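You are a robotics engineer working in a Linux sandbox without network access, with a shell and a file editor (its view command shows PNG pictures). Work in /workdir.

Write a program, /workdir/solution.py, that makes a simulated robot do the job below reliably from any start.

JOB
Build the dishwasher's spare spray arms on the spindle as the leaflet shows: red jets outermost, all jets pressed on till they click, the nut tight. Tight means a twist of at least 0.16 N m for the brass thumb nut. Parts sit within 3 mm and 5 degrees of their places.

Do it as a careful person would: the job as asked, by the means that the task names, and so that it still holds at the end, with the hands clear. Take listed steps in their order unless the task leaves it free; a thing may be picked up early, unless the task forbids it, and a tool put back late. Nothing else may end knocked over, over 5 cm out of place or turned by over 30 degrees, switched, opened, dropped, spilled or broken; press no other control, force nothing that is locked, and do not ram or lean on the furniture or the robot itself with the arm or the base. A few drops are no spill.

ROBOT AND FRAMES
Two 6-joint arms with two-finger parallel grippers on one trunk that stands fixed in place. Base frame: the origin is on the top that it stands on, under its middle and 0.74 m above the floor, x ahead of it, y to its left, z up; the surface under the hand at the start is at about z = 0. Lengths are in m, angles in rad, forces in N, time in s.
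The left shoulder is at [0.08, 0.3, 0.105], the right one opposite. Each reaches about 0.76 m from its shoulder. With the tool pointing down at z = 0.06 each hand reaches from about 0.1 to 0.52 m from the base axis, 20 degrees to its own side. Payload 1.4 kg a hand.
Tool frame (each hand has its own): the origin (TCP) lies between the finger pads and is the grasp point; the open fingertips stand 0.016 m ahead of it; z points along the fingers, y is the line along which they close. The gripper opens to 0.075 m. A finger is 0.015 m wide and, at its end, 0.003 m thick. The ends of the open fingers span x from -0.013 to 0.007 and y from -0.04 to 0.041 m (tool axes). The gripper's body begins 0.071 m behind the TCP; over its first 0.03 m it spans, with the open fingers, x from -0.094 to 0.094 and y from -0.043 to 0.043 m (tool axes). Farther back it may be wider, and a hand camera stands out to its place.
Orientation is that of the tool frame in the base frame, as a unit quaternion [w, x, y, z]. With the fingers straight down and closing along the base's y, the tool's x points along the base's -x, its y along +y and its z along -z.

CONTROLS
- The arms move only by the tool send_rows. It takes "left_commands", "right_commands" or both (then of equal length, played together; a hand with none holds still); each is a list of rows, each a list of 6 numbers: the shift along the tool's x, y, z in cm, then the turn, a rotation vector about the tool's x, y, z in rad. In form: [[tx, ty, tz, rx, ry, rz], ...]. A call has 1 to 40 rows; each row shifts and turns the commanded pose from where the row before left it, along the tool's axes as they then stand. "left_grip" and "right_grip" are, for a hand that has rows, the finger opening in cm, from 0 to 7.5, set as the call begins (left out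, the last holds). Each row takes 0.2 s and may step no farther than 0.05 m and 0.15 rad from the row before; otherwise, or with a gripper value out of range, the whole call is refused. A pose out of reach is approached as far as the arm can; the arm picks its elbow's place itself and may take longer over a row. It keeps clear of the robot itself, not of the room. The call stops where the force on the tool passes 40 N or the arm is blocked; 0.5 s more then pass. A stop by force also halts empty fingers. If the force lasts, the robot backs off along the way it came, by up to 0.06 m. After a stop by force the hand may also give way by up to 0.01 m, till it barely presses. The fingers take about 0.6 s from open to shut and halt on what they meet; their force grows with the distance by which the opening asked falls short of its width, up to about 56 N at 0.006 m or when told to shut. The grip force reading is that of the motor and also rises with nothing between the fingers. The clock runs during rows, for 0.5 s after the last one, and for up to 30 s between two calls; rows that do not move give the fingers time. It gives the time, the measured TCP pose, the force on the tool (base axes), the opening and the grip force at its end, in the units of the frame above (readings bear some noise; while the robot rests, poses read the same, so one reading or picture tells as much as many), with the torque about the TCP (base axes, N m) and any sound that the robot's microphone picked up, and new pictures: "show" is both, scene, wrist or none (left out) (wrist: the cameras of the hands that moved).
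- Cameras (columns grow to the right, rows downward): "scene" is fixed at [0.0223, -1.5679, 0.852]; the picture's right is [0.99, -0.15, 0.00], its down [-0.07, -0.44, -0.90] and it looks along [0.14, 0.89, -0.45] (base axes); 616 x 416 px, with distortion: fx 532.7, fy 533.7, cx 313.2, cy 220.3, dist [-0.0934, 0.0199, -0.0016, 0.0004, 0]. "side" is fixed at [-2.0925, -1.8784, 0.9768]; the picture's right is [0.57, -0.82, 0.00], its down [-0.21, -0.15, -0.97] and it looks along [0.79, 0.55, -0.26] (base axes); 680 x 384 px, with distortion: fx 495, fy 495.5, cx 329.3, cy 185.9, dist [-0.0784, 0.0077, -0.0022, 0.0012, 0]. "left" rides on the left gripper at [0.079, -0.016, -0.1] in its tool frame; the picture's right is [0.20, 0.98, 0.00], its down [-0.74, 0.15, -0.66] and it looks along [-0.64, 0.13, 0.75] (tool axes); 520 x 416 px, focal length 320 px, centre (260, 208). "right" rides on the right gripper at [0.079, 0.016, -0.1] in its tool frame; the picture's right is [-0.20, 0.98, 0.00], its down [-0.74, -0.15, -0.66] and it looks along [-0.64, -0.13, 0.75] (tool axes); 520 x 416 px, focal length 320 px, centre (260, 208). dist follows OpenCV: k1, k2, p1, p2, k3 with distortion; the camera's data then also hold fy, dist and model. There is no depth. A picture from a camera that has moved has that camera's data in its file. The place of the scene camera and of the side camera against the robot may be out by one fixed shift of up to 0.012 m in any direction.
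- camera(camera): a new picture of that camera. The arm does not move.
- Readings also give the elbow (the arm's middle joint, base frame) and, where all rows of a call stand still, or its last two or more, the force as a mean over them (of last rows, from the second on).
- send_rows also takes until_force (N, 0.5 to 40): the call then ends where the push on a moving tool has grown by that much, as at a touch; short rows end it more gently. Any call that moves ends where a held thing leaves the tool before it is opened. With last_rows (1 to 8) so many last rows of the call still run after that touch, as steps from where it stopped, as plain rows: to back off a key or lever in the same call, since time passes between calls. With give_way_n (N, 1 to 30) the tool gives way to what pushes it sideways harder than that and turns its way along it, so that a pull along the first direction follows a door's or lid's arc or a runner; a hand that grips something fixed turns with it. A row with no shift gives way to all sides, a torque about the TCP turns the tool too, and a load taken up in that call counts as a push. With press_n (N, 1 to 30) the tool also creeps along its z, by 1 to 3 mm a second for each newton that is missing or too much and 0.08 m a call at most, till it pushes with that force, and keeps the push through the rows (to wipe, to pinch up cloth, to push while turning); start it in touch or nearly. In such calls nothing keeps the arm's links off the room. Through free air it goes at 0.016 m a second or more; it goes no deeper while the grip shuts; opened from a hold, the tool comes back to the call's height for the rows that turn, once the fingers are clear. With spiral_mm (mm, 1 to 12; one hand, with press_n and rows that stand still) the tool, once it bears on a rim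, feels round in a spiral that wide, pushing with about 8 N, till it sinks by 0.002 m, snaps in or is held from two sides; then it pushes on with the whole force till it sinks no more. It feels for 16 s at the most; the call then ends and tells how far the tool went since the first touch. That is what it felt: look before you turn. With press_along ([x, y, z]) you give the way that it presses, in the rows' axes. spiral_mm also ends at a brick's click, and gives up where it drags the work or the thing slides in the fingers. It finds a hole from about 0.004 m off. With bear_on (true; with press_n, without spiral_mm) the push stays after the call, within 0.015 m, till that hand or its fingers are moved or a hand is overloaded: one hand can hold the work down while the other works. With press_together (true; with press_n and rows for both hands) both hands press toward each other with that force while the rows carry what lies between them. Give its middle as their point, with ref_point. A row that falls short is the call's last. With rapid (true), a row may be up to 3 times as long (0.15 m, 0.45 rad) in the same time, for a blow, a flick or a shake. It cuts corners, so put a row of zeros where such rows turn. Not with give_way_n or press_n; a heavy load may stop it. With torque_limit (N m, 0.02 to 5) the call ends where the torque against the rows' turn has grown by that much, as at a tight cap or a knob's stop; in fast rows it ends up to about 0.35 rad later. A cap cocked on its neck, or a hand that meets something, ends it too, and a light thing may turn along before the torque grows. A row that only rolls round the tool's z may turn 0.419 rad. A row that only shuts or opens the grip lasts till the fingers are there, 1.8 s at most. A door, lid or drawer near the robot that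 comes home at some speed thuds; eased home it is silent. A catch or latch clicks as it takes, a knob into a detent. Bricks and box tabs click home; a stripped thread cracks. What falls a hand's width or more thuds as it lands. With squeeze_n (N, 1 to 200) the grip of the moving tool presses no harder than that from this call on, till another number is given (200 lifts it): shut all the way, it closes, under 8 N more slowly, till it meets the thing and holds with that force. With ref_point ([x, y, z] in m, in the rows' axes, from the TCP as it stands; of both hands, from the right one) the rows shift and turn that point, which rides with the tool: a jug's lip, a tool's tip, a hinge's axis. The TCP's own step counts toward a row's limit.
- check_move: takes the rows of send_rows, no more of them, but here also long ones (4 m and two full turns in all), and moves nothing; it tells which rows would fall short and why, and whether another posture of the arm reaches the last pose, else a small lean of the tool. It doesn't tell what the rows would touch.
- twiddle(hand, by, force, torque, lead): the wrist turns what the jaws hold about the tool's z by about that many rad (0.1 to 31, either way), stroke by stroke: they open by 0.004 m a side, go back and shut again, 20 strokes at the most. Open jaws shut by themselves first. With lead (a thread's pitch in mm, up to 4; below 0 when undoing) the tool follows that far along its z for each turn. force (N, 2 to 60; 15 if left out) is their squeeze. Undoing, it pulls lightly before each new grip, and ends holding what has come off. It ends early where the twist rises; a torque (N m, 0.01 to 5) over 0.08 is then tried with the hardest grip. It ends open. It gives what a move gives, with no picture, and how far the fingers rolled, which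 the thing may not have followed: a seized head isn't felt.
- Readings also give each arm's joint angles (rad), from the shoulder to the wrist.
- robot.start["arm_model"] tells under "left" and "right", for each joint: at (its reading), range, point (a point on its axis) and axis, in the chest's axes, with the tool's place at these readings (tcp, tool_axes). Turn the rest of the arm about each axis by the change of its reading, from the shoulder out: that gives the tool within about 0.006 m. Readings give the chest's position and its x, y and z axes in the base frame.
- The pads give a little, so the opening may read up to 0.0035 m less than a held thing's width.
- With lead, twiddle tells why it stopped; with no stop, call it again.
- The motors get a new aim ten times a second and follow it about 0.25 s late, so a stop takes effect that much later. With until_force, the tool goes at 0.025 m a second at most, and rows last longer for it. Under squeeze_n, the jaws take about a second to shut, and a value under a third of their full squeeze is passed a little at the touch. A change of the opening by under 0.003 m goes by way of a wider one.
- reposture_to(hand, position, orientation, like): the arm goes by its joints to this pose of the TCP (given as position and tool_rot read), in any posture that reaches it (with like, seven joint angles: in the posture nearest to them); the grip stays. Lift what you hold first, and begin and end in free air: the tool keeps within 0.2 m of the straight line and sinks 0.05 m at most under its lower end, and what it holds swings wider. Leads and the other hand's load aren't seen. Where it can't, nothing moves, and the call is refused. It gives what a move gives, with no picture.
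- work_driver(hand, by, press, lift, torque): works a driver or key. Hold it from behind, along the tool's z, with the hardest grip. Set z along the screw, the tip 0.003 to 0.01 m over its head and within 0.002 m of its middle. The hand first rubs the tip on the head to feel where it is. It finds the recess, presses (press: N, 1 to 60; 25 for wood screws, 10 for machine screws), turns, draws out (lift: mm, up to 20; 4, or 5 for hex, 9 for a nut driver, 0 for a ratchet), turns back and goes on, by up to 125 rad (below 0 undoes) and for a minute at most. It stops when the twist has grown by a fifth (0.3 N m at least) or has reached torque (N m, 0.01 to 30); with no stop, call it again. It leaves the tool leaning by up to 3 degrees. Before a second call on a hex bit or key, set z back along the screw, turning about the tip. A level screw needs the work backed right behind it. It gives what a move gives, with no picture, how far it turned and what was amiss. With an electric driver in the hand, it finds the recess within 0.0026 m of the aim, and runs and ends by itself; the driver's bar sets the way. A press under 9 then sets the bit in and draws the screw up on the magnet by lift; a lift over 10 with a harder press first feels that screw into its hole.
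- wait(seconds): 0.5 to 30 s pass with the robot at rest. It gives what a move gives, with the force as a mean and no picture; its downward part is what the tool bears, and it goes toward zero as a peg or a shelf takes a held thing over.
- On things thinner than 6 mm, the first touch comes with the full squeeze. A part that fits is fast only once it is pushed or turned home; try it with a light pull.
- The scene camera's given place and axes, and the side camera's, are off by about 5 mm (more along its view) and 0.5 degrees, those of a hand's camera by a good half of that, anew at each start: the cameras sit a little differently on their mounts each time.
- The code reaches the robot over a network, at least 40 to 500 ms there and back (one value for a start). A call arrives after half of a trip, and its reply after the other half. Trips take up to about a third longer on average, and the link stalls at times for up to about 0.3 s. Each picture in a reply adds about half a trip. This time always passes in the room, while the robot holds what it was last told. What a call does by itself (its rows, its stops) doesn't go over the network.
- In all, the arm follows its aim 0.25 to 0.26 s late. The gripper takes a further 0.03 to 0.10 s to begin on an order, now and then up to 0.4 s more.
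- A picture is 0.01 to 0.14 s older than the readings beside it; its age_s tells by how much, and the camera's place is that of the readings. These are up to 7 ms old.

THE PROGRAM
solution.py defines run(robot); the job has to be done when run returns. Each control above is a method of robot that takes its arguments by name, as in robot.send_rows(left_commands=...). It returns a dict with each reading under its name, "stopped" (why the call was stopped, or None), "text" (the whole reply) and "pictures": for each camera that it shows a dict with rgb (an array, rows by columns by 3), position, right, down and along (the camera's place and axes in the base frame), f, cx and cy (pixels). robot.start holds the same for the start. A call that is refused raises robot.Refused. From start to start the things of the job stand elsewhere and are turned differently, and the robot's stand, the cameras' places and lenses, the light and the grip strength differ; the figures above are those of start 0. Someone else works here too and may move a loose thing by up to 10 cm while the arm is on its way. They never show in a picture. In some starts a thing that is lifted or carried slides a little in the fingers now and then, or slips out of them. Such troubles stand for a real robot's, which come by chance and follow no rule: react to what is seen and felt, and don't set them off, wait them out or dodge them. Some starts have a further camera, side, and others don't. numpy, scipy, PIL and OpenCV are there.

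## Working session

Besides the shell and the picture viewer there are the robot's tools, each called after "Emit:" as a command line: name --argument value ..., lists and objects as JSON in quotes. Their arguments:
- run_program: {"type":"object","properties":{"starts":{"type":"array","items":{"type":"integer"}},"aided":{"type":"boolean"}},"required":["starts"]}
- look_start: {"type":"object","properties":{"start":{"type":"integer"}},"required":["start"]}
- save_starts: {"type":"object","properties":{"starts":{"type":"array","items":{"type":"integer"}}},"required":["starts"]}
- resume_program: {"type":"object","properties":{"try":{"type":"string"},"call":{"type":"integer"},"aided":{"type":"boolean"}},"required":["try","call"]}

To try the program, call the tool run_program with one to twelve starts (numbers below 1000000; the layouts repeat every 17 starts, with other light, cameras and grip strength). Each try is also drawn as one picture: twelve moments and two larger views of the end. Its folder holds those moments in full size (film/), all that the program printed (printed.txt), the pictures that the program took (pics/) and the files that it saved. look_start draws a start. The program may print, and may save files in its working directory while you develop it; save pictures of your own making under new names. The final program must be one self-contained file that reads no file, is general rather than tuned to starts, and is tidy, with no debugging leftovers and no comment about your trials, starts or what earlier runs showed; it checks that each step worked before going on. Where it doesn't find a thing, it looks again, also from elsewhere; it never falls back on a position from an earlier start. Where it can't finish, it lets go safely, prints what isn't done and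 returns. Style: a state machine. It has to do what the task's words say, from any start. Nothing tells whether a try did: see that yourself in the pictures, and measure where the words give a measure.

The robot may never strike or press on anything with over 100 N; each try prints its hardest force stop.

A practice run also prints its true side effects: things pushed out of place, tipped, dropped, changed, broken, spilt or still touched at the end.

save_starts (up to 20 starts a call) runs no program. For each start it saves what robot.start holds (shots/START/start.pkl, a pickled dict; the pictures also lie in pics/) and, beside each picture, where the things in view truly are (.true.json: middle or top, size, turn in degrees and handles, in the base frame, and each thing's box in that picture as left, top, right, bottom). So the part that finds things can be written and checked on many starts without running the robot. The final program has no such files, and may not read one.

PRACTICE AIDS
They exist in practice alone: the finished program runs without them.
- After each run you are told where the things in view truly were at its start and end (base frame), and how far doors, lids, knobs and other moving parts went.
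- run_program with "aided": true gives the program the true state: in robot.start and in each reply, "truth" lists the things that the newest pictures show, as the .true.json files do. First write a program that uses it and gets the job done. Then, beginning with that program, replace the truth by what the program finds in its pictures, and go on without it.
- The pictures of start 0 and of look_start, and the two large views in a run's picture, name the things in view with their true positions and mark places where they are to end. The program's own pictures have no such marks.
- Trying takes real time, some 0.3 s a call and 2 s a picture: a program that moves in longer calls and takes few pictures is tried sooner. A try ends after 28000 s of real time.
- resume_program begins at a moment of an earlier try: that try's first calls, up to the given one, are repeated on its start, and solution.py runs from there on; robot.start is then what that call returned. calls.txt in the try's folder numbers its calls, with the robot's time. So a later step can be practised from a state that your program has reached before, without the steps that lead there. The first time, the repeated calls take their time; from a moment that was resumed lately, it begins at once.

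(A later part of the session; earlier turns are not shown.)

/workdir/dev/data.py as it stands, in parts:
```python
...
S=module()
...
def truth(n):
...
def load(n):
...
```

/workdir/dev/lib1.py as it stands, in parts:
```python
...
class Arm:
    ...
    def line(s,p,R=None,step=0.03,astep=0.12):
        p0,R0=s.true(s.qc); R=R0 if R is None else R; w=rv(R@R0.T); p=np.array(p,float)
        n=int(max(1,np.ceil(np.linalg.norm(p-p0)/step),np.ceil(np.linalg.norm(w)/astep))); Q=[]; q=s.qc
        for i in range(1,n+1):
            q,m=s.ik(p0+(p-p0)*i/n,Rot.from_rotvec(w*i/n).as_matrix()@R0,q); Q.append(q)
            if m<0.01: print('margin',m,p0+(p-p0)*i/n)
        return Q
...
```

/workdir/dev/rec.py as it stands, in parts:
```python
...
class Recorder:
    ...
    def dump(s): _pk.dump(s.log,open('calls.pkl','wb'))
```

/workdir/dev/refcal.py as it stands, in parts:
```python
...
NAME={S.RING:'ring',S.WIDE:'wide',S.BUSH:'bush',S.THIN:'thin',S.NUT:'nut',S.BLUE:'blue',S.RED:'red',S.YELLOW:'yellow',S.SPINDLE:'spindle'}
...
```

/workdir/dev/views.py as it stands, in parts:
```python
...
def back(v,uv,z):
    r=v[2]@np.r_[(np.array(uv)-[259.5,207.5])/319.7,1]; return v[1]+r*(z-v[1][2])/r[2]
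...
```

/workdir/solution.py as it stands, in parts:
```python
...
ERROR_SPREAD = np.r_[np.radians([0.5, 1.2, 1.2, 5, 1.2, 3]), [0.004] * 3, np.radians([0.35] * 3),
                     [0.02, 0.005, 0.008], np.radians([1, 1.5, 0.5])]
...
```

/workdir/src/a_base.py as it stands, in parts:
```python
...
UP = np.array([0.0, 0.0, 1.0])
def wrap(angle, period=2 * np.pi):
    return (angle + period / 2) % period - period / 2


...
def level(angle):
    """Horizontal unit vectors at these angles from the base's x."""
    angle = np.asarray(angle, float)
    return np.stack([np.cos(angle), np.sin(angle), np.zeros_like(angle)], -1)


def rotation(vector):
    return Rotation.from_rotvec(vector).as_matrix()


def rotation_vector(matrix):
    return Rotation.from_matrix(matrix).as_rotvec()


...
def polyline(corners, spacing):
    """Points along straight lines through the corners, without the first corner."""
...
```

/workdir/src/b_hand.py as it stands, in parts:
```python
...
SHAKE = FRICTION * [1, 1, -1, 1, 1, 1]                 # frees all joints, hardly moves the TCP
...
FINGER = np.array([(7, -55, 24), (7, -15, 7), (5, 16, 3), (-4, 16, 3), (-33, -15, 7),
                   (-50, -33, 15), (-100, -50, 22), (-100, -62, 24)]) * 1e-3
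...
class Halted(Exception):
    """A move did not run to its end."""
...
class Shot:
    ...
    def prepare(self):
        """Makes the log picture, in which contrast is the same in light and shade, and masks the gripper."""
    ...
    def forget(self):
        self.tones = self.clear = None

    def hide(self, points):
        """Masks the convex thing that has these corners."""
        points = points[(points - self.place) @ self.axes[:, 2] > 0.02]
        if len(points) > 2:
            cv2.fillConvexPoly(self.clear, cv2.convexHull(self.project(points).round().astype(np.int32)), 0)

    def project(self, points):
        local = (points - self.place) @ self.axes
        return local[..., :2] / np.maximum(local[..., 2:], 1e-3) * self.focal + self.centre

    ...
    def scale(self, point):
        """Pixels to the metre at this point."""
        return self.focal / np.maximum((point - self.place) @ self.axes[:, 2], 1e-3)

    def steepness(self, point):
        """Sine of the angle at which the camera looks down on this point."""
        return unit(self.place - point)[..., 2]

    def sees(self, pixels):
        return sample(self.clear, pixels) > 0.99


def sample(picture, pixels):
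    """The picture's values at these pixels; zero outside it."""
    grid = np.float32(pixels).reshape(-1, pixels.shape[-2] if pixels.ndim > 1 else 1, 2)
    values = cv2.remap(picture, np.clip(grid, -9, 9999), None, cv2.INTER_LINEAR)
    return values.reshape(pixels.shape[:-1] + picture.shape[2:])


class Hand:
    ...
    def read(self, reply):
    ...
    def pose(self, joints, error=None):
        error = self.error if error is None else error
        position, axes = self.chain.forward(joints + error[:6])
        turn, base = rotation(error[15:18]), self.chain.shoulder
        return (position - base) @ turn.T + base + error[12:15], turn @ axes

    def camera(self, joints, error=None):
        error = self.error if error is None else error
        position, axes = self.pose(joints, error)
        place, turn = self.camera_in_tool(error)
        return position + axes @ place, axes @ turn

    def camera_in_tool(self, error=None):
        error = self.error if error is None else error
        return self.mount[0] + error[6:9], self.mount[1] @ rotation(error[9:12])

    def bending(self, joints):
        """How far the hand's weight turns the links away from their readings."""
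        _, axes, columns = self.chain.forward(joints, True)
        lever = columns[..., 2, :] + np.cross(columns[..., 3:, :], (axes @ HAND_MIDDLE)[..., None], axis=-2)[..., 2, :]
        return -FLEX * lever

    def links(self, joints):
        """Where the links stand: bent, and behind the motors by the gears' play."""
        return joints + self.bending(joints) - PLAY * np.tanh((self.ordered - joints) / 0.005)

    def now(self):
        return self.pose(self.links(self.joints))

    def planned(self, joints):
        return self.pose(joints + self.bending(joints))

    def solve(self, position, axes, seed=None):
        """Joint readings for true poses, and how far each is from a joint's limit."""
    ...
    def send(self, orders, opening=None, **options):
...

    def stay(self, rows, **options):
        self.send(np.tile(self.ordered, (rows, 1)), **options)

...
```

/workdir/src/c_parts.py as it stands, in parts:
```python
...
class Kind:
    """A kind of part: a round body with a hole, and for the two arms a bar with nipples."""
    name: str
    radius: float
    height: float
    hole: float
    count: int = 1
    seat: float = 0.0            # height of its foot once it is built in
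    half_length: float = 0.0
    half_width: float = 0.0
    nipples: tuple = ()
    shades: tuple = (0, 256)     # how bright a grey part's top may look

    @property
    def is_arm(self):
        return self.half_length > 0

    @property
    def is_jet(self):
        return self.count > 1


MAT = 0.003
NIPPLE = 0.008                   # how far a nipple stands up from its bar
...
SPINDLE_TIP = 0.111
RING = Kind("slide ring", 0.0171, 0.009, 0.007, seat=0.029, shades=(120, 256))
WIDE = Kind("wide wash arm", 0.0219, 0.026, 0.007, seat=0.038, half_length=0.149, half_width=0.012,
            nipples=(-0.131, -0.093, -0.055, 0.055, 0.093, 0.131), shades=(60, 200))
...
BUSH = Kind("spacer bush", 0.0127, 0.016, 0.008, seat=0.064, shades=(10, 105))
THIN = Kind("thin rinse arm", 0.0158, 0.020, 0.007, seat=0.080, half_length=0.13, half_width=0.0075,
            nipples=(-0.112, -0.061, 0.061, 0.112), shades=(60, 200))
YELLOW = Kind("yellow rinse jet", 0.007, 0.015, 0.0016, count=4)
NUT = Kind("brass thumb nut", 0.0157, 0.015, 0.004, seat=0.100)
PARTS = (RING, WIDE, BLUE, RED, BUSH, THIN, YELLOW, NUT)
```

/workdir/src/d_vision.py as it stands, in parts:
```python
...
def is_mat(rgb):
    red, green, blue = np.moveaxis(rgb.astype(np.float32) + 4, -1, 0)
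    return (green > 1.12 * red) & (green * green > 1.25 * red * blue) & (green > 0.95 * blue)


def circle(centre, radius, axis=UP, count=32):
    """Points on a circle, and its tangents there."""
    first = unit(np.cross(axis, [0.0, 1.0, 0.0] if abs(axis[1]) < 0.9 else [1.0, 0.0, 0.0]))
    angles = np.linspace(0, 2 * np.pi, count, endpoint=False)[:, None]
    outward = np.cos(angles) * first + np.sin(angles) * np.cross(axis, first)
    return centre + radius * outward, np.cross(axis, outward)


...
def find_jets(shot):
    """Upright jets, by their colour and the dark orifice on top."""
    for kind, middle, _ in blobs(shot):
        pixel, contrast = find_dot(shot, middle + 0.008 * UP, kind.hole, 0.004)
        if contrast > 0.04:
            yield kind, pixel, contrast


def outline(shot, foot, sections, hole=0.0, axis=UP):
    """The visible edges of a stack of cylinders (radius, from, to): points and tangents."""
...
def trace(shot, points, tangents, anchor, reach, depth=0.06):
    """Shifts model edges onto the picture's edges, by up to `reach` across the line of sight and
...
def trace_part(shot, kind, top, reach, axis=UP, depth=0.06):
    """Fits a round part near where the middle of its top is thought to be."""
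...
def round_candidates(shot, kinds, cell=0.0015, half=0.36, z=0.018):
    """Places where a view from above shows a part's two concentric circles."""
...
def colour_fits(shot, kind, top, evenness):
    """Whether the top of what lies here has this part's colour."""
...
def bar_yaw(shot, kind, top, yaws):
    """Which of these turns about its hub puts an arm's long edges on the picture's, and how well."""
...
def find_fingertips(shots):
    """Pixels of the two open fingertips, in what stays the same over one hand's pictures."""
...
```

```bash
cd /workdir; cat >> src/d_vision.py <<'E'


def find_round(shot, kind, top, reach):
    """A round part or an arm's hub near this place: its pixel, the fit's quality and its yaw."""
    if not colour_fits(shot, kind, top, 0.3):
        return None
    fitted, quality = trace_part(shot, kind, top, reach)
    if quality < (0.52 if kind is SPINDLE else 0.57) or not colour_fits(shot, kind, fitted, 0.14):
        return None
    pixel, yaw = shot.project(fitted), 0.0
    if kind.is_arm or kind is RING:
        yaw, bar = bar_yaw(shot, kind if kind.is_arm else THIN, shot.at_height(pixel, top[2]), np.radians(np.arange(180)))
        if (bar > 0.47) != kind.is_arm:
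            return None
    return pixel, quality, yaw
E
cat > src/e_bench.py <<'E'


# ---------------------------------------------------------------------------- the map of the bench

# The work place, measured from the spindle: the leaflet on its easel, the wall, and the
# stretch of bench between the neighbouring kits.
LEAFLET_FOOT, LEAFLET_HALF_WIDTH, LEAFLET_HEIGHT, LEAFLET_LEAN = 0.149, 0.213, 0.27, np.radians(29)
WALL = 0.355
OWN_STRETCH = (-0.535, 0.385)


@dataclass(eq=False)
class Sighting:
    """The middle of a thing's top (or a point `lift` above it) in one picture."""
    kind: Kind
    hand: Hand
    joints: np.ndarray
    bearing: np.ndarray
    quality: float
    yaw: float = 0.0
    lift: float = 0.0

    @classmethod
    def of(cls, shot, kind, pixel, quality, yaw=0.0, lift=0.0):
        return cls(kind, shot.hand, shot.joints, (pixel - shot.centre) / shot.focal, quality, yaw, lift)

    def at_height(self, z):
        place, axes = self.hand.camera(self.joints)
        ray = axes @ [*self.bearing, 1]
        return place + ray * (z - place[2]) / min(ray[2], -1e-3)


@dataclass(eq=False)
class Thing:
    """A loose part, or the spindle."""
    kind: Kind
    top: np.ndarray
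    yaw: float = 0.0
    sightings: list = field(default_factory=list)
    misses: int = 0

    @property
    def foot(self):
        return self.top - self.kind.height * UP

    @property
    def present(self):
        return self.misses < min(2, len(self.sightings))

    @property
    def score(self):
        return sum(sighting.quality for sighting in self.sightings)

    def seen_in(self, joints):
        return any(sighting.joints is joints for sighting in self.sightings)

    def strike_off(self):
        self.misses = np.inf


def part_corners(kind, foot, axes):
    """Points on a part's outside; `axes` has its bar's direction first and its axis last."""
    rim = kind.radius * level(np.linspace(0, 2 * np.pi, 12, endpoint=False))
    points = [rim, rim + kind.height * UP]
    if kind.is_arm:
        length = np.linspace(-kind.half_length, kind.half_length, 25)
        points.append(list(product(length, (-kind.half_width, kind.half_width), (0, kind.height))))
    return foot + np.concatenate(points) @ axes.T


class Bench:
    """Where everything is. Each picture also refines the calibration of the hand that took it."""

    def __init__(self, hands):
        self.hands = hands
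        self.things = []
        self.fingertips = {}
        self.spindle = None
        self.mat = None
        self.stack = []          # the kinds that are on the spindle, from the lowest
        self.yaws = {}           # of the arms on the spindle
        self.jets = {}           # (arm, nipple): the kind of jet that is on it

    # -- what is known

    def axis(self, z):
        return np.array([*self.spindle.top[:2], z])

    def nipple(self, arm, distance, yaw=None):
        """The top of a nipple of an arm on the spindle."""
        return self.axis(arm.seat + arm.height) + distance * level(self.yaws[arm] if yaw is None else yaw)

    def loose(self, kind=None):
        """The loose parts, the surest first. Of two that overlap, only the surer one counts."""
        kept = []
        for thing in sorted((t for t in self.things if t.present), key=lambda t: (t.misses, -t.score)):
            if all(np.linalg.norm((thing.top - t.top)[:2]) > 0.7 * (thing.kind.radius + t.kind.radius) for t in kept):
                kept.append(thing)
        return [t for t in kept if t.kind is not SPINDLE and kind in (None, t.kind)]

    def inside_mat(self, point):
        """How far this point lies within the mat, and the way across the nearest edge."""
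        gaps = np.r_[point[:2] - self.mat[0], self.mat[1] - point[:2]]
        return gaps.min(), gaps.argmin() * np.pi / 2

    def support(self, thing):
        """The height that a thing's foot should have where it lies, and the doubt of that."""
        if thing.kind is SPINDLE:
            return MAT, 0.0002
        if self.mat is None:
            return 0.002, 0.002
        if thing.kind.is_arm:
            ends = [self.inside_mat(thing.top + side * thing.kind.half_length * level(thing.yaw))[0] for side in (-1, 0, 1)]
            lies_on, lies_off = ends[1] > 0.004, max(ends) < -0.02
        else:
            inside = self.inside_mat(thing.top)[0]
            lies_on, lies_off = inside > 0.003, inside < -thing.kind.radius - 0.003
        return (MAT, 0.0003) if lies_on else (0.0, 0.0003) if lies_off else (0.002, 0.0012)

    # -- taking in pictures

    def detect(self, shot, held=None):
        """All sightings in one picture. It is left masked by what hides the bench."""
        shot.prepare()
        if held is not None:
            shot.hide(held)
        kinds, found = [RING, WIDE, BUSH, THIN, NUT], []
        if self.spindle is None:
            kinds.append(SPINDLE)
        else:
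            found += self.sight_spindle(shot)
            self.hide_fixed(shot)
            kinds = [kind for kind in kinds if kind not in self.stack]
        seeds = [(t.kind, t.top) for t in self.things if t.present and t.kind in kinds and shot.sees(shot.project(t.top))]
        for kind, top, _ in round_candidates(shot, kinds):
            if not any(k is kind and np.linalg.norm(shot.project(top) - shot.project(t)) < 3 for k, t in seeds):
                seeds.append((kind, top))
        fits = [(kind, find_round(shot, kind, top, 0.003)) for kind, top in seeds]
        taken = []
        for kind, (pixel, quality, yaw) in sorted(((k, f) for k, f in fits if f), key=lambda fit: -fit[1][1]):
            if all(np.linalg.norm(pixel - other) > 10 for other in taken):
                taken.append(pixel)
                found.append(Sighting.of(shot, kind, pixel, quality, yaw))
        return found + [Sighting.of(shot, kind, pixel, 0.8) for kind, pixel, _ in find_jets(shot)]

    def sight_spindle(self, shot):
        """The spindle, by its base or by the uppermost part on it."""
        sections = list(SPINDLE_SECTIONS[:2]) + [(k.radius, k.seat, k.seat + k.height) for k in self.stack]
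        points, tangents = outline(shot, self.axis(0), sections + [(0.0067, sections[-1][2], 0.099)])
        low, high = (0.0, 0.03) if not self.stack else (sections[-1][1] + 0.004, sections[-1][2] + 1e-4)
        chosen = (points[:, 2] > low) & (points[:, 2] < high)
        anchor = self.axis(0.012 if not self.stack else high)
        fitted, quality = trace(shot, points[chosen], tangents[chosen], anchor, 0.004, 0.02)
        if quality < 0.55 or shot.steepness(anchor) < 0.4:
            return []
        return [Sighting.of(shot, SPINDLE, shot.project(fitted), quality, lift=anchor[2] - self.spindle.top[2])]

    def hide_fixed(self, shot):
        across, up = np.meshgrid(np.linspace(-1, 1, 9) * LEAFLET_HALF_WIDTH, np.linspace(0, LEAFLET_HEIGHT, 9))
        shot.hide(self.axis(0) + np.stack([LEAFLET_FOOT + up * np.tan(LEAFLET_LEAN), across, up], -1).reshape(-1, 3))
        sections = list(SPINDLE_SECTIONS[1:]) + [(k.radius, k.seat, k.seat + k.height) for k in self.stack]
        for radius, low, high in sections:
            shot.hide(np.vstack([circle(self.axis(z), radius + 0.001, count=12)[0] for z in (low, high)]))
        for arm, yaw in self.yaws.items():
            corners = product(np.linspace(-1, 1, 13) * arm.half_length, np.array([-1, 1]) * (arm.half_width + 0.005),
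                              (arm.seat, arm.seat + arm.height + 0.008))
            shot.hide(self.axis(0) + np.array(list(corners)) @ rotation(yaw * UP).T)

    def note(self, sighting, gate):
        """Books a sighting with the nearest thing of its kind, or as a new thing."""
        if sighting.kind is SPINDLE and self.spindle is not None:
            self.spindle.sightings.append(sighting)
            return
        top = sighting.at_height(sighting.kind.height + 0.002)
        if self.spindle is not None:
            x, y, _ = top - self.spindle.top
            if x > WALL or not OWN_STRETCH[0] < y < OWN_STRETCH[1]:
                return
        near = [(np.linalg.norm(sighting.at_height(t.top[2]) - t.top), t) for t in self.things
                if t.kind is sighting.kind and t.misses < np.inf and not t.seen_in(sighting.joints)]
        distance, thing = min(near, key=lambda pair: pair[0], default=(np.inf, None))
        if distance > gate:
            thing = Thing(sighting.kind, top)
            self.things.append(thing)
        thing.sightings.append(sighting)
        thing.misses = 0
        thing.top[:2] += (sighting.at_height(thing.top[2]) - thing.top)[:2] / len(thing.sightings)
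        yaws = np.array([s.yaw for s in thing.sightings[-9:]])
        thing.yaw = yaws[::-1][np.abs(wrap(yaws[::-1, None] - yaws, np.pi)).sum(1).argmin()]

    def observe(self, shot, held=None, adjust=True):
        """Books what a picture shows, and what it should have shown but doesn't."""
        for sighting in self.detect(shot, held):
            self.note(sighting, 0.006)
        for thing in self.loose():
            plain = shot.steepness(thing.top) > 0.6 and shot.scale(thing.top) > 900 and \
                shot.sees(shot.project(circle(thing.top, thing.kind.radius + 0.01)[0])).all()
            if plain and not thing.seen_in(shot.joints):
                thing.misses += 1
        if adjust:
            self.adjust(2)

    def survey(self, shots):
        """Builds the map from the first pictures. True if they show the spindle."""
        for hand in self.hands:
            self.fingertips[hand] = find_fingertips([s for s in shots if s.hand is hand])
            if self.fingertips[hand] is not None:
                self.fingertips[hand] = (self.fingertips[hand] - shots[0].centre) / shots[0].focal
        self.things, sightings = [], []
        for shot in shots:
            sightings += self.detect(shot)
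            shot.forget()
        for gate, with_jets in ((0.09, False), (0.04, False), (0.02, True), (0.012, True), (0.008, True)):
            self.things = []
            for sighting in sorted(sightings, key=lambda s: -s.quality):
                if with_jets or not sighting.kind.is_jet:
                    self.note(sighting, gate)
            self.adjust(5, looseness=gate / 0.006)
        self.spindle = max((t for t in self.things if t.kind is SPINDLE), key=lambda t: t.score, default=None)
        if self.spindle is None or len(self.spindle.sightings) < 3:
            self.spindle = None
            return False
        self.things, self.spindle.sightings = [self.spindle], []
        votes = 0
        for shot in shots:
            self.observe(shot, adjust=False)
            votes = votes + self.mat_votes(shot)
            shot.forget()
        self.fit_mat(votes)
        self.adjust(4)
        return True

    MAT_GRID = np.stack(np.meshgrid(np.arange(-125, 126), np.arange(-225, 226), 0, indexing="ij"), -1)[:, :, 0] * 0.002

    def mat_votes(self, shot):
        points = self.axis(MAT) + self.MAT_GRID
        pixels = shot.project(points)
        return (shot.sees(pixels) & (shot.steepness(points) > 0.6)) * np.where(is_mat(sample(shot.rgb, pixels)), 1, -1)

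    def fit_mat(self, votes):
        """The mat's edges: going out from the spindle, where the votes for its colour end."""
        edges = []
        for profile in (votes[:, 75:-75].sum(1), votes[75:-75].sum(0)):
            middle = len(profile) // 2
            edges.append([-np.cumsum(profile[middle::-1]).argmax() - 0.5, np.cumsum(profile[middle:]).argmax() + 0.5])
        self.mat = self.spindle.top[:2] + 0.002 * np.array(edges).T

    # -- least squares over all sightings

    def hand_misfit(self, hand, error, joints, points, bearings):
        """How badly a calibration explains a hand's sightings (in pixels), its fingertips and its first pose."""
        place, axes = hand.camera(joints, error)
        local = np.einsum("ni,nij->nj", points - place, axes)
        misfit = PIXELS * (local[:, :2] / local[:, 2:] - bearings)
        home = hand.chain.home
        priors = [error / ERROR_SPREAD, (hand.pose(home + hand.bending(home), error)[0] - hand.chain.tcp) / 0.003]
        if self.fingertips.get(hand) is not None:
            mount, turn = hand.camera_in_tool(error)
            tips = (FINGERTIPS - mount) @ turn
            priors.append(2 * PIXELS * (tips[:, :2] / tips[:, 2:] - self.fingertips[hand]).ravel())
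        slopes = PIXELS * (axes[:, :, :2].swapaxes(1, 2) - local[:, :2, None] / local[:, 2:, None] * axes[:, None, :, 2])
        return misfit, np.concatenate(priors), slopes / local[:, 2:, None]

    def adjust(self, rounds, looseness=1.0):
        """Fits both hands' calibrations and all things' places to all sightings."""
        things, size = [t for t in self.things if t.sightings], len(ERROR_SPREAD)
        first = size * len(self.hands)
        for _ in range(rounds):
            normal, right = np.diag(np.r_[np.zeros(first), np.full(3 * len(things), 100.0)]), np.zeros(first + 3 * len(things))
            for i, thing in enumerate(things):
                height, doubt = self.support(thing)
                normal[first + 3 * i + 2, first + 3 * i + 2] += doubt ** -2
                right[first + 3 * i + 2] += (height - thing.foot[2]) * doubt ** -2
            for h, hand in enumerate(self.hands):
                own = [(i, s) for i, thing in enumerate(things) for s in thing.sightings if s.hand is hand]
                data = (np.reshape([s.joints for _, s in own], (-1, 6)),
                        np.reshape([things[i].top + s.lift * UP for i, s in own], (-1, 3)),
                        np.reshape([s.bearing for _, s in own], (-1, 2)))
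                misfit, priors, slopes = self.hand_misfit(hand, hand.error, *data)
                spread = looseness * np.array([0.6 if s.kind.is_jet else 1.0 for _, s in own])[:, None]
                weight = 1 / np.sqrt(spread ** 2 + 0.3 * (misfit ** 2).sum(1, keepdims=True))
                values = np.r_[(misfit * weight).ravel(), priors]
                matrix = np.zeros((len(values), len(right)))
                for j, nudge in enumerate(1e-6 * np.eye(size)):
                    other, other_priors, _ = self.hand_misfit(hand, hand.error + nudge, *data)
                    matrix[:, size * h + j] = 1e6 * (np.r_[(other * weight).ravel(), other_priors] - values)
                for n, (i, _) in enumerate(own):
                    matrix[2 * n:2 * n + 2, first + 3 * i:first + 3 * i + 3] = slopes[n] * weight[n]
                normal += matrix.T @ matrix
                right -= matrix.T @ values
            step = np.linalg.solve(normal, right)
            for h, hand in enumerate(self.hands):
                hand.error = hand.error + step[size * h:size * (h + 1)]
            for thing, shift in zip(things, step[first:].reshape(-1, 3)):
                thing.top = thing.top + shift
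E
sed -i 's/^OWN_STRETCH = (-0.535, 0.385)/OWN_STRETCH = (-0.535, 0.385)\nPIXELS = 320                     # about the focal length: turns bearings into pixels/' src/e_bench.py
cat > dev/ev_survey.py <<'E'
import sys,time; sys.path.insert(0,'dev')
from refcal import *
for n in map(int,sys.argv[1:]):
    H,shots=load(n); T=truth(n); t0=time.time(); B=S.Bench(list(H.values())); ok=B.survey(shots); t1=time.time(); B.adjust(2); t2=time.time()
    L=B.loose()+[B.spindle]; E=[]; miss=[]; used=set(); ye=[]
    for k,p,yaw,tilt in T:
        c=[t for t in L if NAME[t.kind]==k and np.linalg.norm(t.top-p)<.02]
        if not c: miss.append((k,p)); continue
        used.add(c[0]); E.append((p,c[0].top,tilt,k,len(c[0].sightings)))
        if c[0].kind.is_arm: ye.append(np.degrees(S.wrap(c[0].yaw-yaw,np.pi)))
    P=np.array([e[0] for e in E]); Q=np.array([e[1] for e in E]); lv=np.array([e[2]==0 for e in E]); d=Q-P
    A=np.zeros((2*lv.sum(),3)); A[::2,0]=A[1::2,1]=1; c=P[lv]-P[lv].mean(0); A[::2,2]=-c[:,1]; A[1::2,2]=c[:,0]; x=np.linalg.lstsq(A,d[lv,:2].ravel(),rcond=None)[0]; r=d[lv,:2].ravel()-A@x
    print(n,ok,'t %.1f %.2f'%(t1-t0,t2-t1),'gauge',(x[:2]*1e3).round(1),np.degrees(x[2]).round(2),'res',(1e3*r.std()).round(2),(1e3*np.abs(r).max()).round(1),'z',(1e3*np.abs(d[lv,2]).max()).round(1),'yaw',np.round(ye,1),'minsight',min(e[4] for e in E),'mat',((B.mat-B.spindle.top[:2])*1e3).ravel().round(),'MISS',miss,'EXTRA',[(NAME[t.kind],t.top.round(2),len(t.sightings),t.misses) for t in L if t not in used],flush=True)
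    pickle.dump(([(NAME[t.kind],t.top,t.yaw) for t in L],B.mat,{s:h.error for s,h in H.items()}),open(f'dev/map{n}.pkl','wb'))
E
python3 dev/ev_survey.py 0 2 4 6 8 10 12 14 16 > /tmp/o1 2>&1 & python3 dev/ev_survey.py 1 3 5 7 9 11 13 15 > /tmp/o2 2>&1; wait; cat /tmp/o1 /tmp/o2
```

```text
0 True t 34.1 0.14 gauge [0.8 0.4] 0.14 res 0.37 0.8 z 0.2 yaw [0.5 1. ] minsight 3 mat [-175. -344.  133.  346.] MISS [] EXTRA []
2 True t 32.6 0.12 gauge [ 0.1 -0.3] 0.12 res 0.51 1.3 z 0.6 yaw [-0.3 -0.4] minsight 4 mat [-176. -347.  134.  335.] MISS [] EXTRA []
4 True t 39.7 0.13 gauge [ 0.1 -0.7] -0.19 res 0.63 1.4 z 0.1 yaw [-0.2 -1. ] minsight 4 mat [-176. -345.  134.  345.] MISS [] EXTRA [('yellow', array([ 0.34, -0.27,  0.02]), 1, 0)]
6 True t 35.4 0.23 gauge [0.5 0.5] 0.02 res 0.71 1.6 z 0.2 yaw [-0. -0.] minsight 3 mat [-175. -343.  133.  343.] MISS [] EXTRA []
8 True t 37.5 0.17 gauge [0.  0.2] -0.08 res 0.42 0.9 z 0.6 yaw [-0.1 -0.7] minsight 3 mat [-175. -342.  133.  346.] MISS [] EXTRA []
10 True t 32.8 0.14 gauge [ 1.1 -0.1] 0.11 res 0.35 0.9 z 0.7 yaw [0.2 0.1] minsight 3 mat [-176. -343.  132.  345.] MISS [] EXTRA []
12 True t 29.3 0.11 gauge [1.  0.3] -0.15 res 0.32 0.7 z 0.4 yaw [-0.6 -0.1] minsight 3 mat [-174. -345.  132.  343.] MISS [] EXTRA []
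14 True t 28.7 0.19 gauge [ 0.4 -0.1] -0.2 res 0.33 0.7 z 0.2 yaw [ 0.2 -0.1] minsight 3 mat [-175. -345.  135.  345.] MISS [] EXTRA []
16 True t 27.1 0.10 gauge [0.9 1.7] -0.04 res 0.55 1.2 z 0.2 yaw [-0.1 -0. ] minsight 2 mat [-174. -345.  132.  343.] MISS [] EXTRA []
1 True t 38.8 0.18 gauge [0.2 0.2] 0.05 res 0.3 0.6 z 0.2 yaw [-0.   0.1] minsight 4 mat [-174. -343.  132.  345.] MISS [] EXTRA []
3 True t 33.1 0.20 gauge [1.1 0.2] 0.29 res 0.43 0.9 z 1.2 yaw [-0.3  0.3] minsight 3 mat [-176. -345.  132.  345.] MISS [] EXTRA []
5 True t 40.9 0.20 gauge [-0.1 -0.9] -0.43 res 0.29 0.5 z 0.4 yaw [-0.1 -0.2] minsight 6 mat [-173. -344.  133.  330.] MISS [] EXTRA []
7 True t 34.2 0.18 gauge [ 0.3 -0.5] -0.23 res 0.51 1.2 z 0.7 yaw [-0.1 -0. ] minsight 2 mat [-174. -342.  132.  344.] MISS [] EXTRA [('yellow', array([ 0.5 , -0.09,  0.02]), 1, 0)]
9 True t 32.5 0.10 gauge [0.7 0.3] 0.03 res 0.33 0.9 z 0.2 yaw [-0.  -0.7] minsight 3 mat [-175. -345.  133.  345.] MISS [] EXTRA []
11 True t 32.7 0.11 gauge [ 1.2 -0.1] 0.18 res 0.41 1.0 z 0.1 yaw [ 0.2 -0. ] minsight 4 mat [-173. -343.  133.  345.] MISS [] EXTRA []
13 True t 28.2 0.12 gauge [0.3 0.9] -0.07 res 0.56 1.1 z 0.7 yaw [0.4 0.1] minsight 3 mat [-175. -343.  133.  347.] MISS [] EXTRA []
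15 True t 27.3 0.18 gauge [ 0.1 -0.4] 0.04 res 0.36 0.9 z 0.1 yaw [-0.4 -0.2] minsight 2 mat [-174. -345.  136.  345.] MISS [('yellow', array([ 0.63, -0.17,  0.01]))] EXTRA []
```

```bash
cd /workdir; python3 - <<'E'
s=open('src/e_bench.py').read()
s=s.replace("np.where(is_mat(sample(shot.rgb, pixels)), 1, -1)","np.where(is_mat(sample(shot.rgb, pixels)), 3, -1)")
s=s.replace("""            if all(np.linalg.norm((thing.top - t.top)[:2]) > 0.7 * (thing.kind.radius + t.kind.radius) for t in kept):
""","""            if all(np.linalg.norm((thing.top - t.top)[:2]) > (0.025 if thing.kind is t.kind else
                                                              0.7 * (thing.kind.radius + t.kind.radius)) for t in kept):
""")
open('src/e_bench.py','w').write(s)

s=open('src/c_parts.py').read()
s=s.replace("""    seat: float = 0.0            # height of its foot once it is built in
""","""    seat: float = 0.0            # height of its foot once it is built in
    grip: float = 0.003          # how far above its foot the fingers end
""")
s=s.replace('seat=0.029,','seat=0.029, grip=0.0015,').replace('seat=0.038,','seat=0.038, grip=0.008,').replace('seat=0.080,','seat=0.080, grip=0.004,').replace('seat=0.100)','seat=0.100, grip=0.005)')
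open('src/c_parts.py','w').write(s)

s=open('src/b_hand.py').read()
s=s.replace('''    def stay(self, rows, **options):''','''    def line(self, position, axes, spacing):
        """Joint waypoints of the straight way from where the hand is aimed to this pose."""
        start, start_axes = self.planned(self.aim)
        turn = rotation_vector(axes @ start_axes.T)
        count = int(max(np.linalg.norm(position - start) / spacing, np.linalg.norm(turn) / 0.1)) + 1
        shares = np.linspace(0, 1, count + 1)[1:, None]
        path, room = self.solve(start + shares * (position - start), rotation(shares * turn) @ start_axes, self.aim)
        if room.min() < -0.02:
            raise Halted("a pose is out of reach")
        return path

    def glide(self, path, calming=0, **options):
        """Goes through joint waypoints with a slight shake, so that friction holds no joint back."""
        strength = np.r_[np.full(len(path), 1.3), np.linspace(1.6, 0.6, calming), 0, 0]
        path = np.vstack([path] + [path[-1]] * (calming + 2))
        self.aim = path[-1]
        self.send(path + self.sag + (strength * (-1) ** np.arange(len(path)))[:, None] * SHAKE, **options)

    def settle(self, position, axes, sideways=0.001, upright=0.0015, tries=3, **options):
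        """Goes straight to a pose and works off what is left of the error. Gives that rest."""
        for _ in range(tries):
            self.glide(self.line(position, axes, 0.005), calming=12, **options)
            miss = self.now()[0] - position
            if np.linalg.norm(miss[:2]) < sideways and abs(miss[2]) < upright:
                break
            self.sag = np.clip(self.sag + 0.8 * (self.aim - self.links(self.joints) + self.bending(self.joints)), -0.02, 0.02)
        return miss

    def stay(self, rows, **options):''')
open('src/b_hand.py','w').write(s)
E
cat > src/f_plan.py <<'E'


# ---------------------------------------------------------------------------- keeping clear

def hand_balls(opening):
    """The hand as balls in its tool frame: x, y, z and radius."""
    x, z, thickness = polyline(FINGER, np.array([0.007, 0.007, 1])).T
    balls = [np.c_[x, side * (opening / 2 + share * thickness), z, 0 * x] for side in (-1, 1) for share in (0, 1)]
    balls.append(list(product(np.linspace(-0.088, 0.0, 6), np.linspace(-0.033, 0.033, 4), [-0.084], [0.014])))
    balls.append(list(product([0.025, 0.048, 0.07, 0.092], np.linspace(-0.027, 0.027, 4), [-0.1], [0.016])))
    balls.append([(0.086, 0, -0.115, 0.03), (-0.044, 0, -0.12, 0.045), (-0.044, 0, -0.19, 0.085)])
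    return np.concatenate(balls)


class Obstacles:
    """All that a hand may hit, taken as solid down to the bench; so the way straight up is always free."""

    def __init__(self, bench, hand, without=None, yaws=None):
        self.prisms = []
        for thing in bench.loose():
            if thing is not without:
                self.add_part(thing.kind, thing.top, thing.yaw)
        self.add(bench.axis(0.009), 0.045)
        self.add(bench.axis(0.029), 0.021)
        self.add(bench.axis(SPINDLE_TIP), 0.0067)
        for kind in bench.stack:
            yaw = (yaws or bench.yaws).get(kind, 0.0)
            self.add_part(kind, bench.axis(kind.seat + kind.height), yaw)
            for (arm, distance), jet in bench.jets.items():
                if arm is kind:
                    self.add(bench.nipple(arm, distance, yaw) + (jet.height - NIPPLE) * UP, jet.radius)
        self.add((0, 0, 0.08), 0.05)
        self.add((-0.01, 0, 0.8), 0.03)
        for other in bench.hands:
            x, y, _ = other.chain.shoulder
            self.add((x, y, 0.012), 0.04, (0, 0.075))
            self.add((x, y, 0.16 if other is hand else 0.5), 0.05 if other is hand else 0.08)
        self.prisms = np.array(self.prisms, np.float32)
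        self.origin = bench.axis(0)
        self.blocks = [(LEAFLET_FOOT, -LEAFLET_HALF_WIDTH, LEAFLET_HALF_WIDTH, LEAFLET_HEIGHT, LEAFLET_LEAN),
                       (WALL, -9, 9, 9, 0), *NEIGHBOURS]

    def add(self, top, radius, half=(0, 0)):
        """An upright prism: all within `radius` of the line from top - half to top + half."""
        self.prisms.append((*top, radius, *half[:2]))

    def add_part(self, kind, top, yaw):
        self.add(top, kind.radius)
        if kind.is_arm:
            self.add(top - NIPPLE * UP, kind.half_width, (kind.half_length - kind.half_width / 2) * level(yaw))
            self.add(top, 0.004, kind.nipples[-1] * level(yaw))

    def distance(self, points):
        shape, points = points.shape[:-1], np.float32(points).reshape(-1, 3)
        x, y, z = np.ascontiguousarray(points.T)
        low, high = points.min(0) - 0.06, points.max(0) + 0.06
        nearest = np.full(len(x), 0.06, np.float32)
        for px, py, top, radius, hx, hy in self.prisms:
            if top > low[2] and low[0] < px + abs(hx) + radius and px - abs(hx) - radius < high[0] \
                    and low[1] < py + abs(hy) + radius and py - abs(hy) - radius < high[1]:
                dx, dy = x - px, y - py
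                share = np.clip((dx * hx + dy * hy) / (hx * hx + hy * hy + np.float32(1e-12)), -1, 1)
                dx, dy = dx - share * hx, dy - share * hy
                nearest = np.minimum(nearest, self.outside(np.sqrt(dx * dx + dy * dy) - radius, z - top))
        x, y = x - np.float32(self.origin[0]), y - np.float32(self.origin[1])
        for front, right, left, height, lean in self.blocks:
            before = (front - x) * float(np.cos(lean)) + z * float(np.sin(lean))
            nearest = np.minimum(nearest, self.outside(before, np.maximum(right - y, y - left), z - height))
        return nearest.reshape(shape)

    @staticmethod
    def outside(*gaps):
        """The distance to a corner, from the distances beyond its faces."""
        return np.sqrt(sum(np.maximum(gap, 0) ** 2 for gap in gaps)) + np.minimum(np.maximum.reduce(gaps), 0)

    def clearance(self, position, axes, balls, floor=False):
        points = position[..., None, :] + balls[:, :3] @ axes.swapaxes(-1, -2)
        distance = self.distance(points)
        distance = np.where(distance < 0.06, distance - balls[:, 3], 0.06)
        return (np.minimum(distance, points[..., 2] - balls[:, 3] - MAT) if floor else distance).min(-1)
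E
```

```text
(no output)
```

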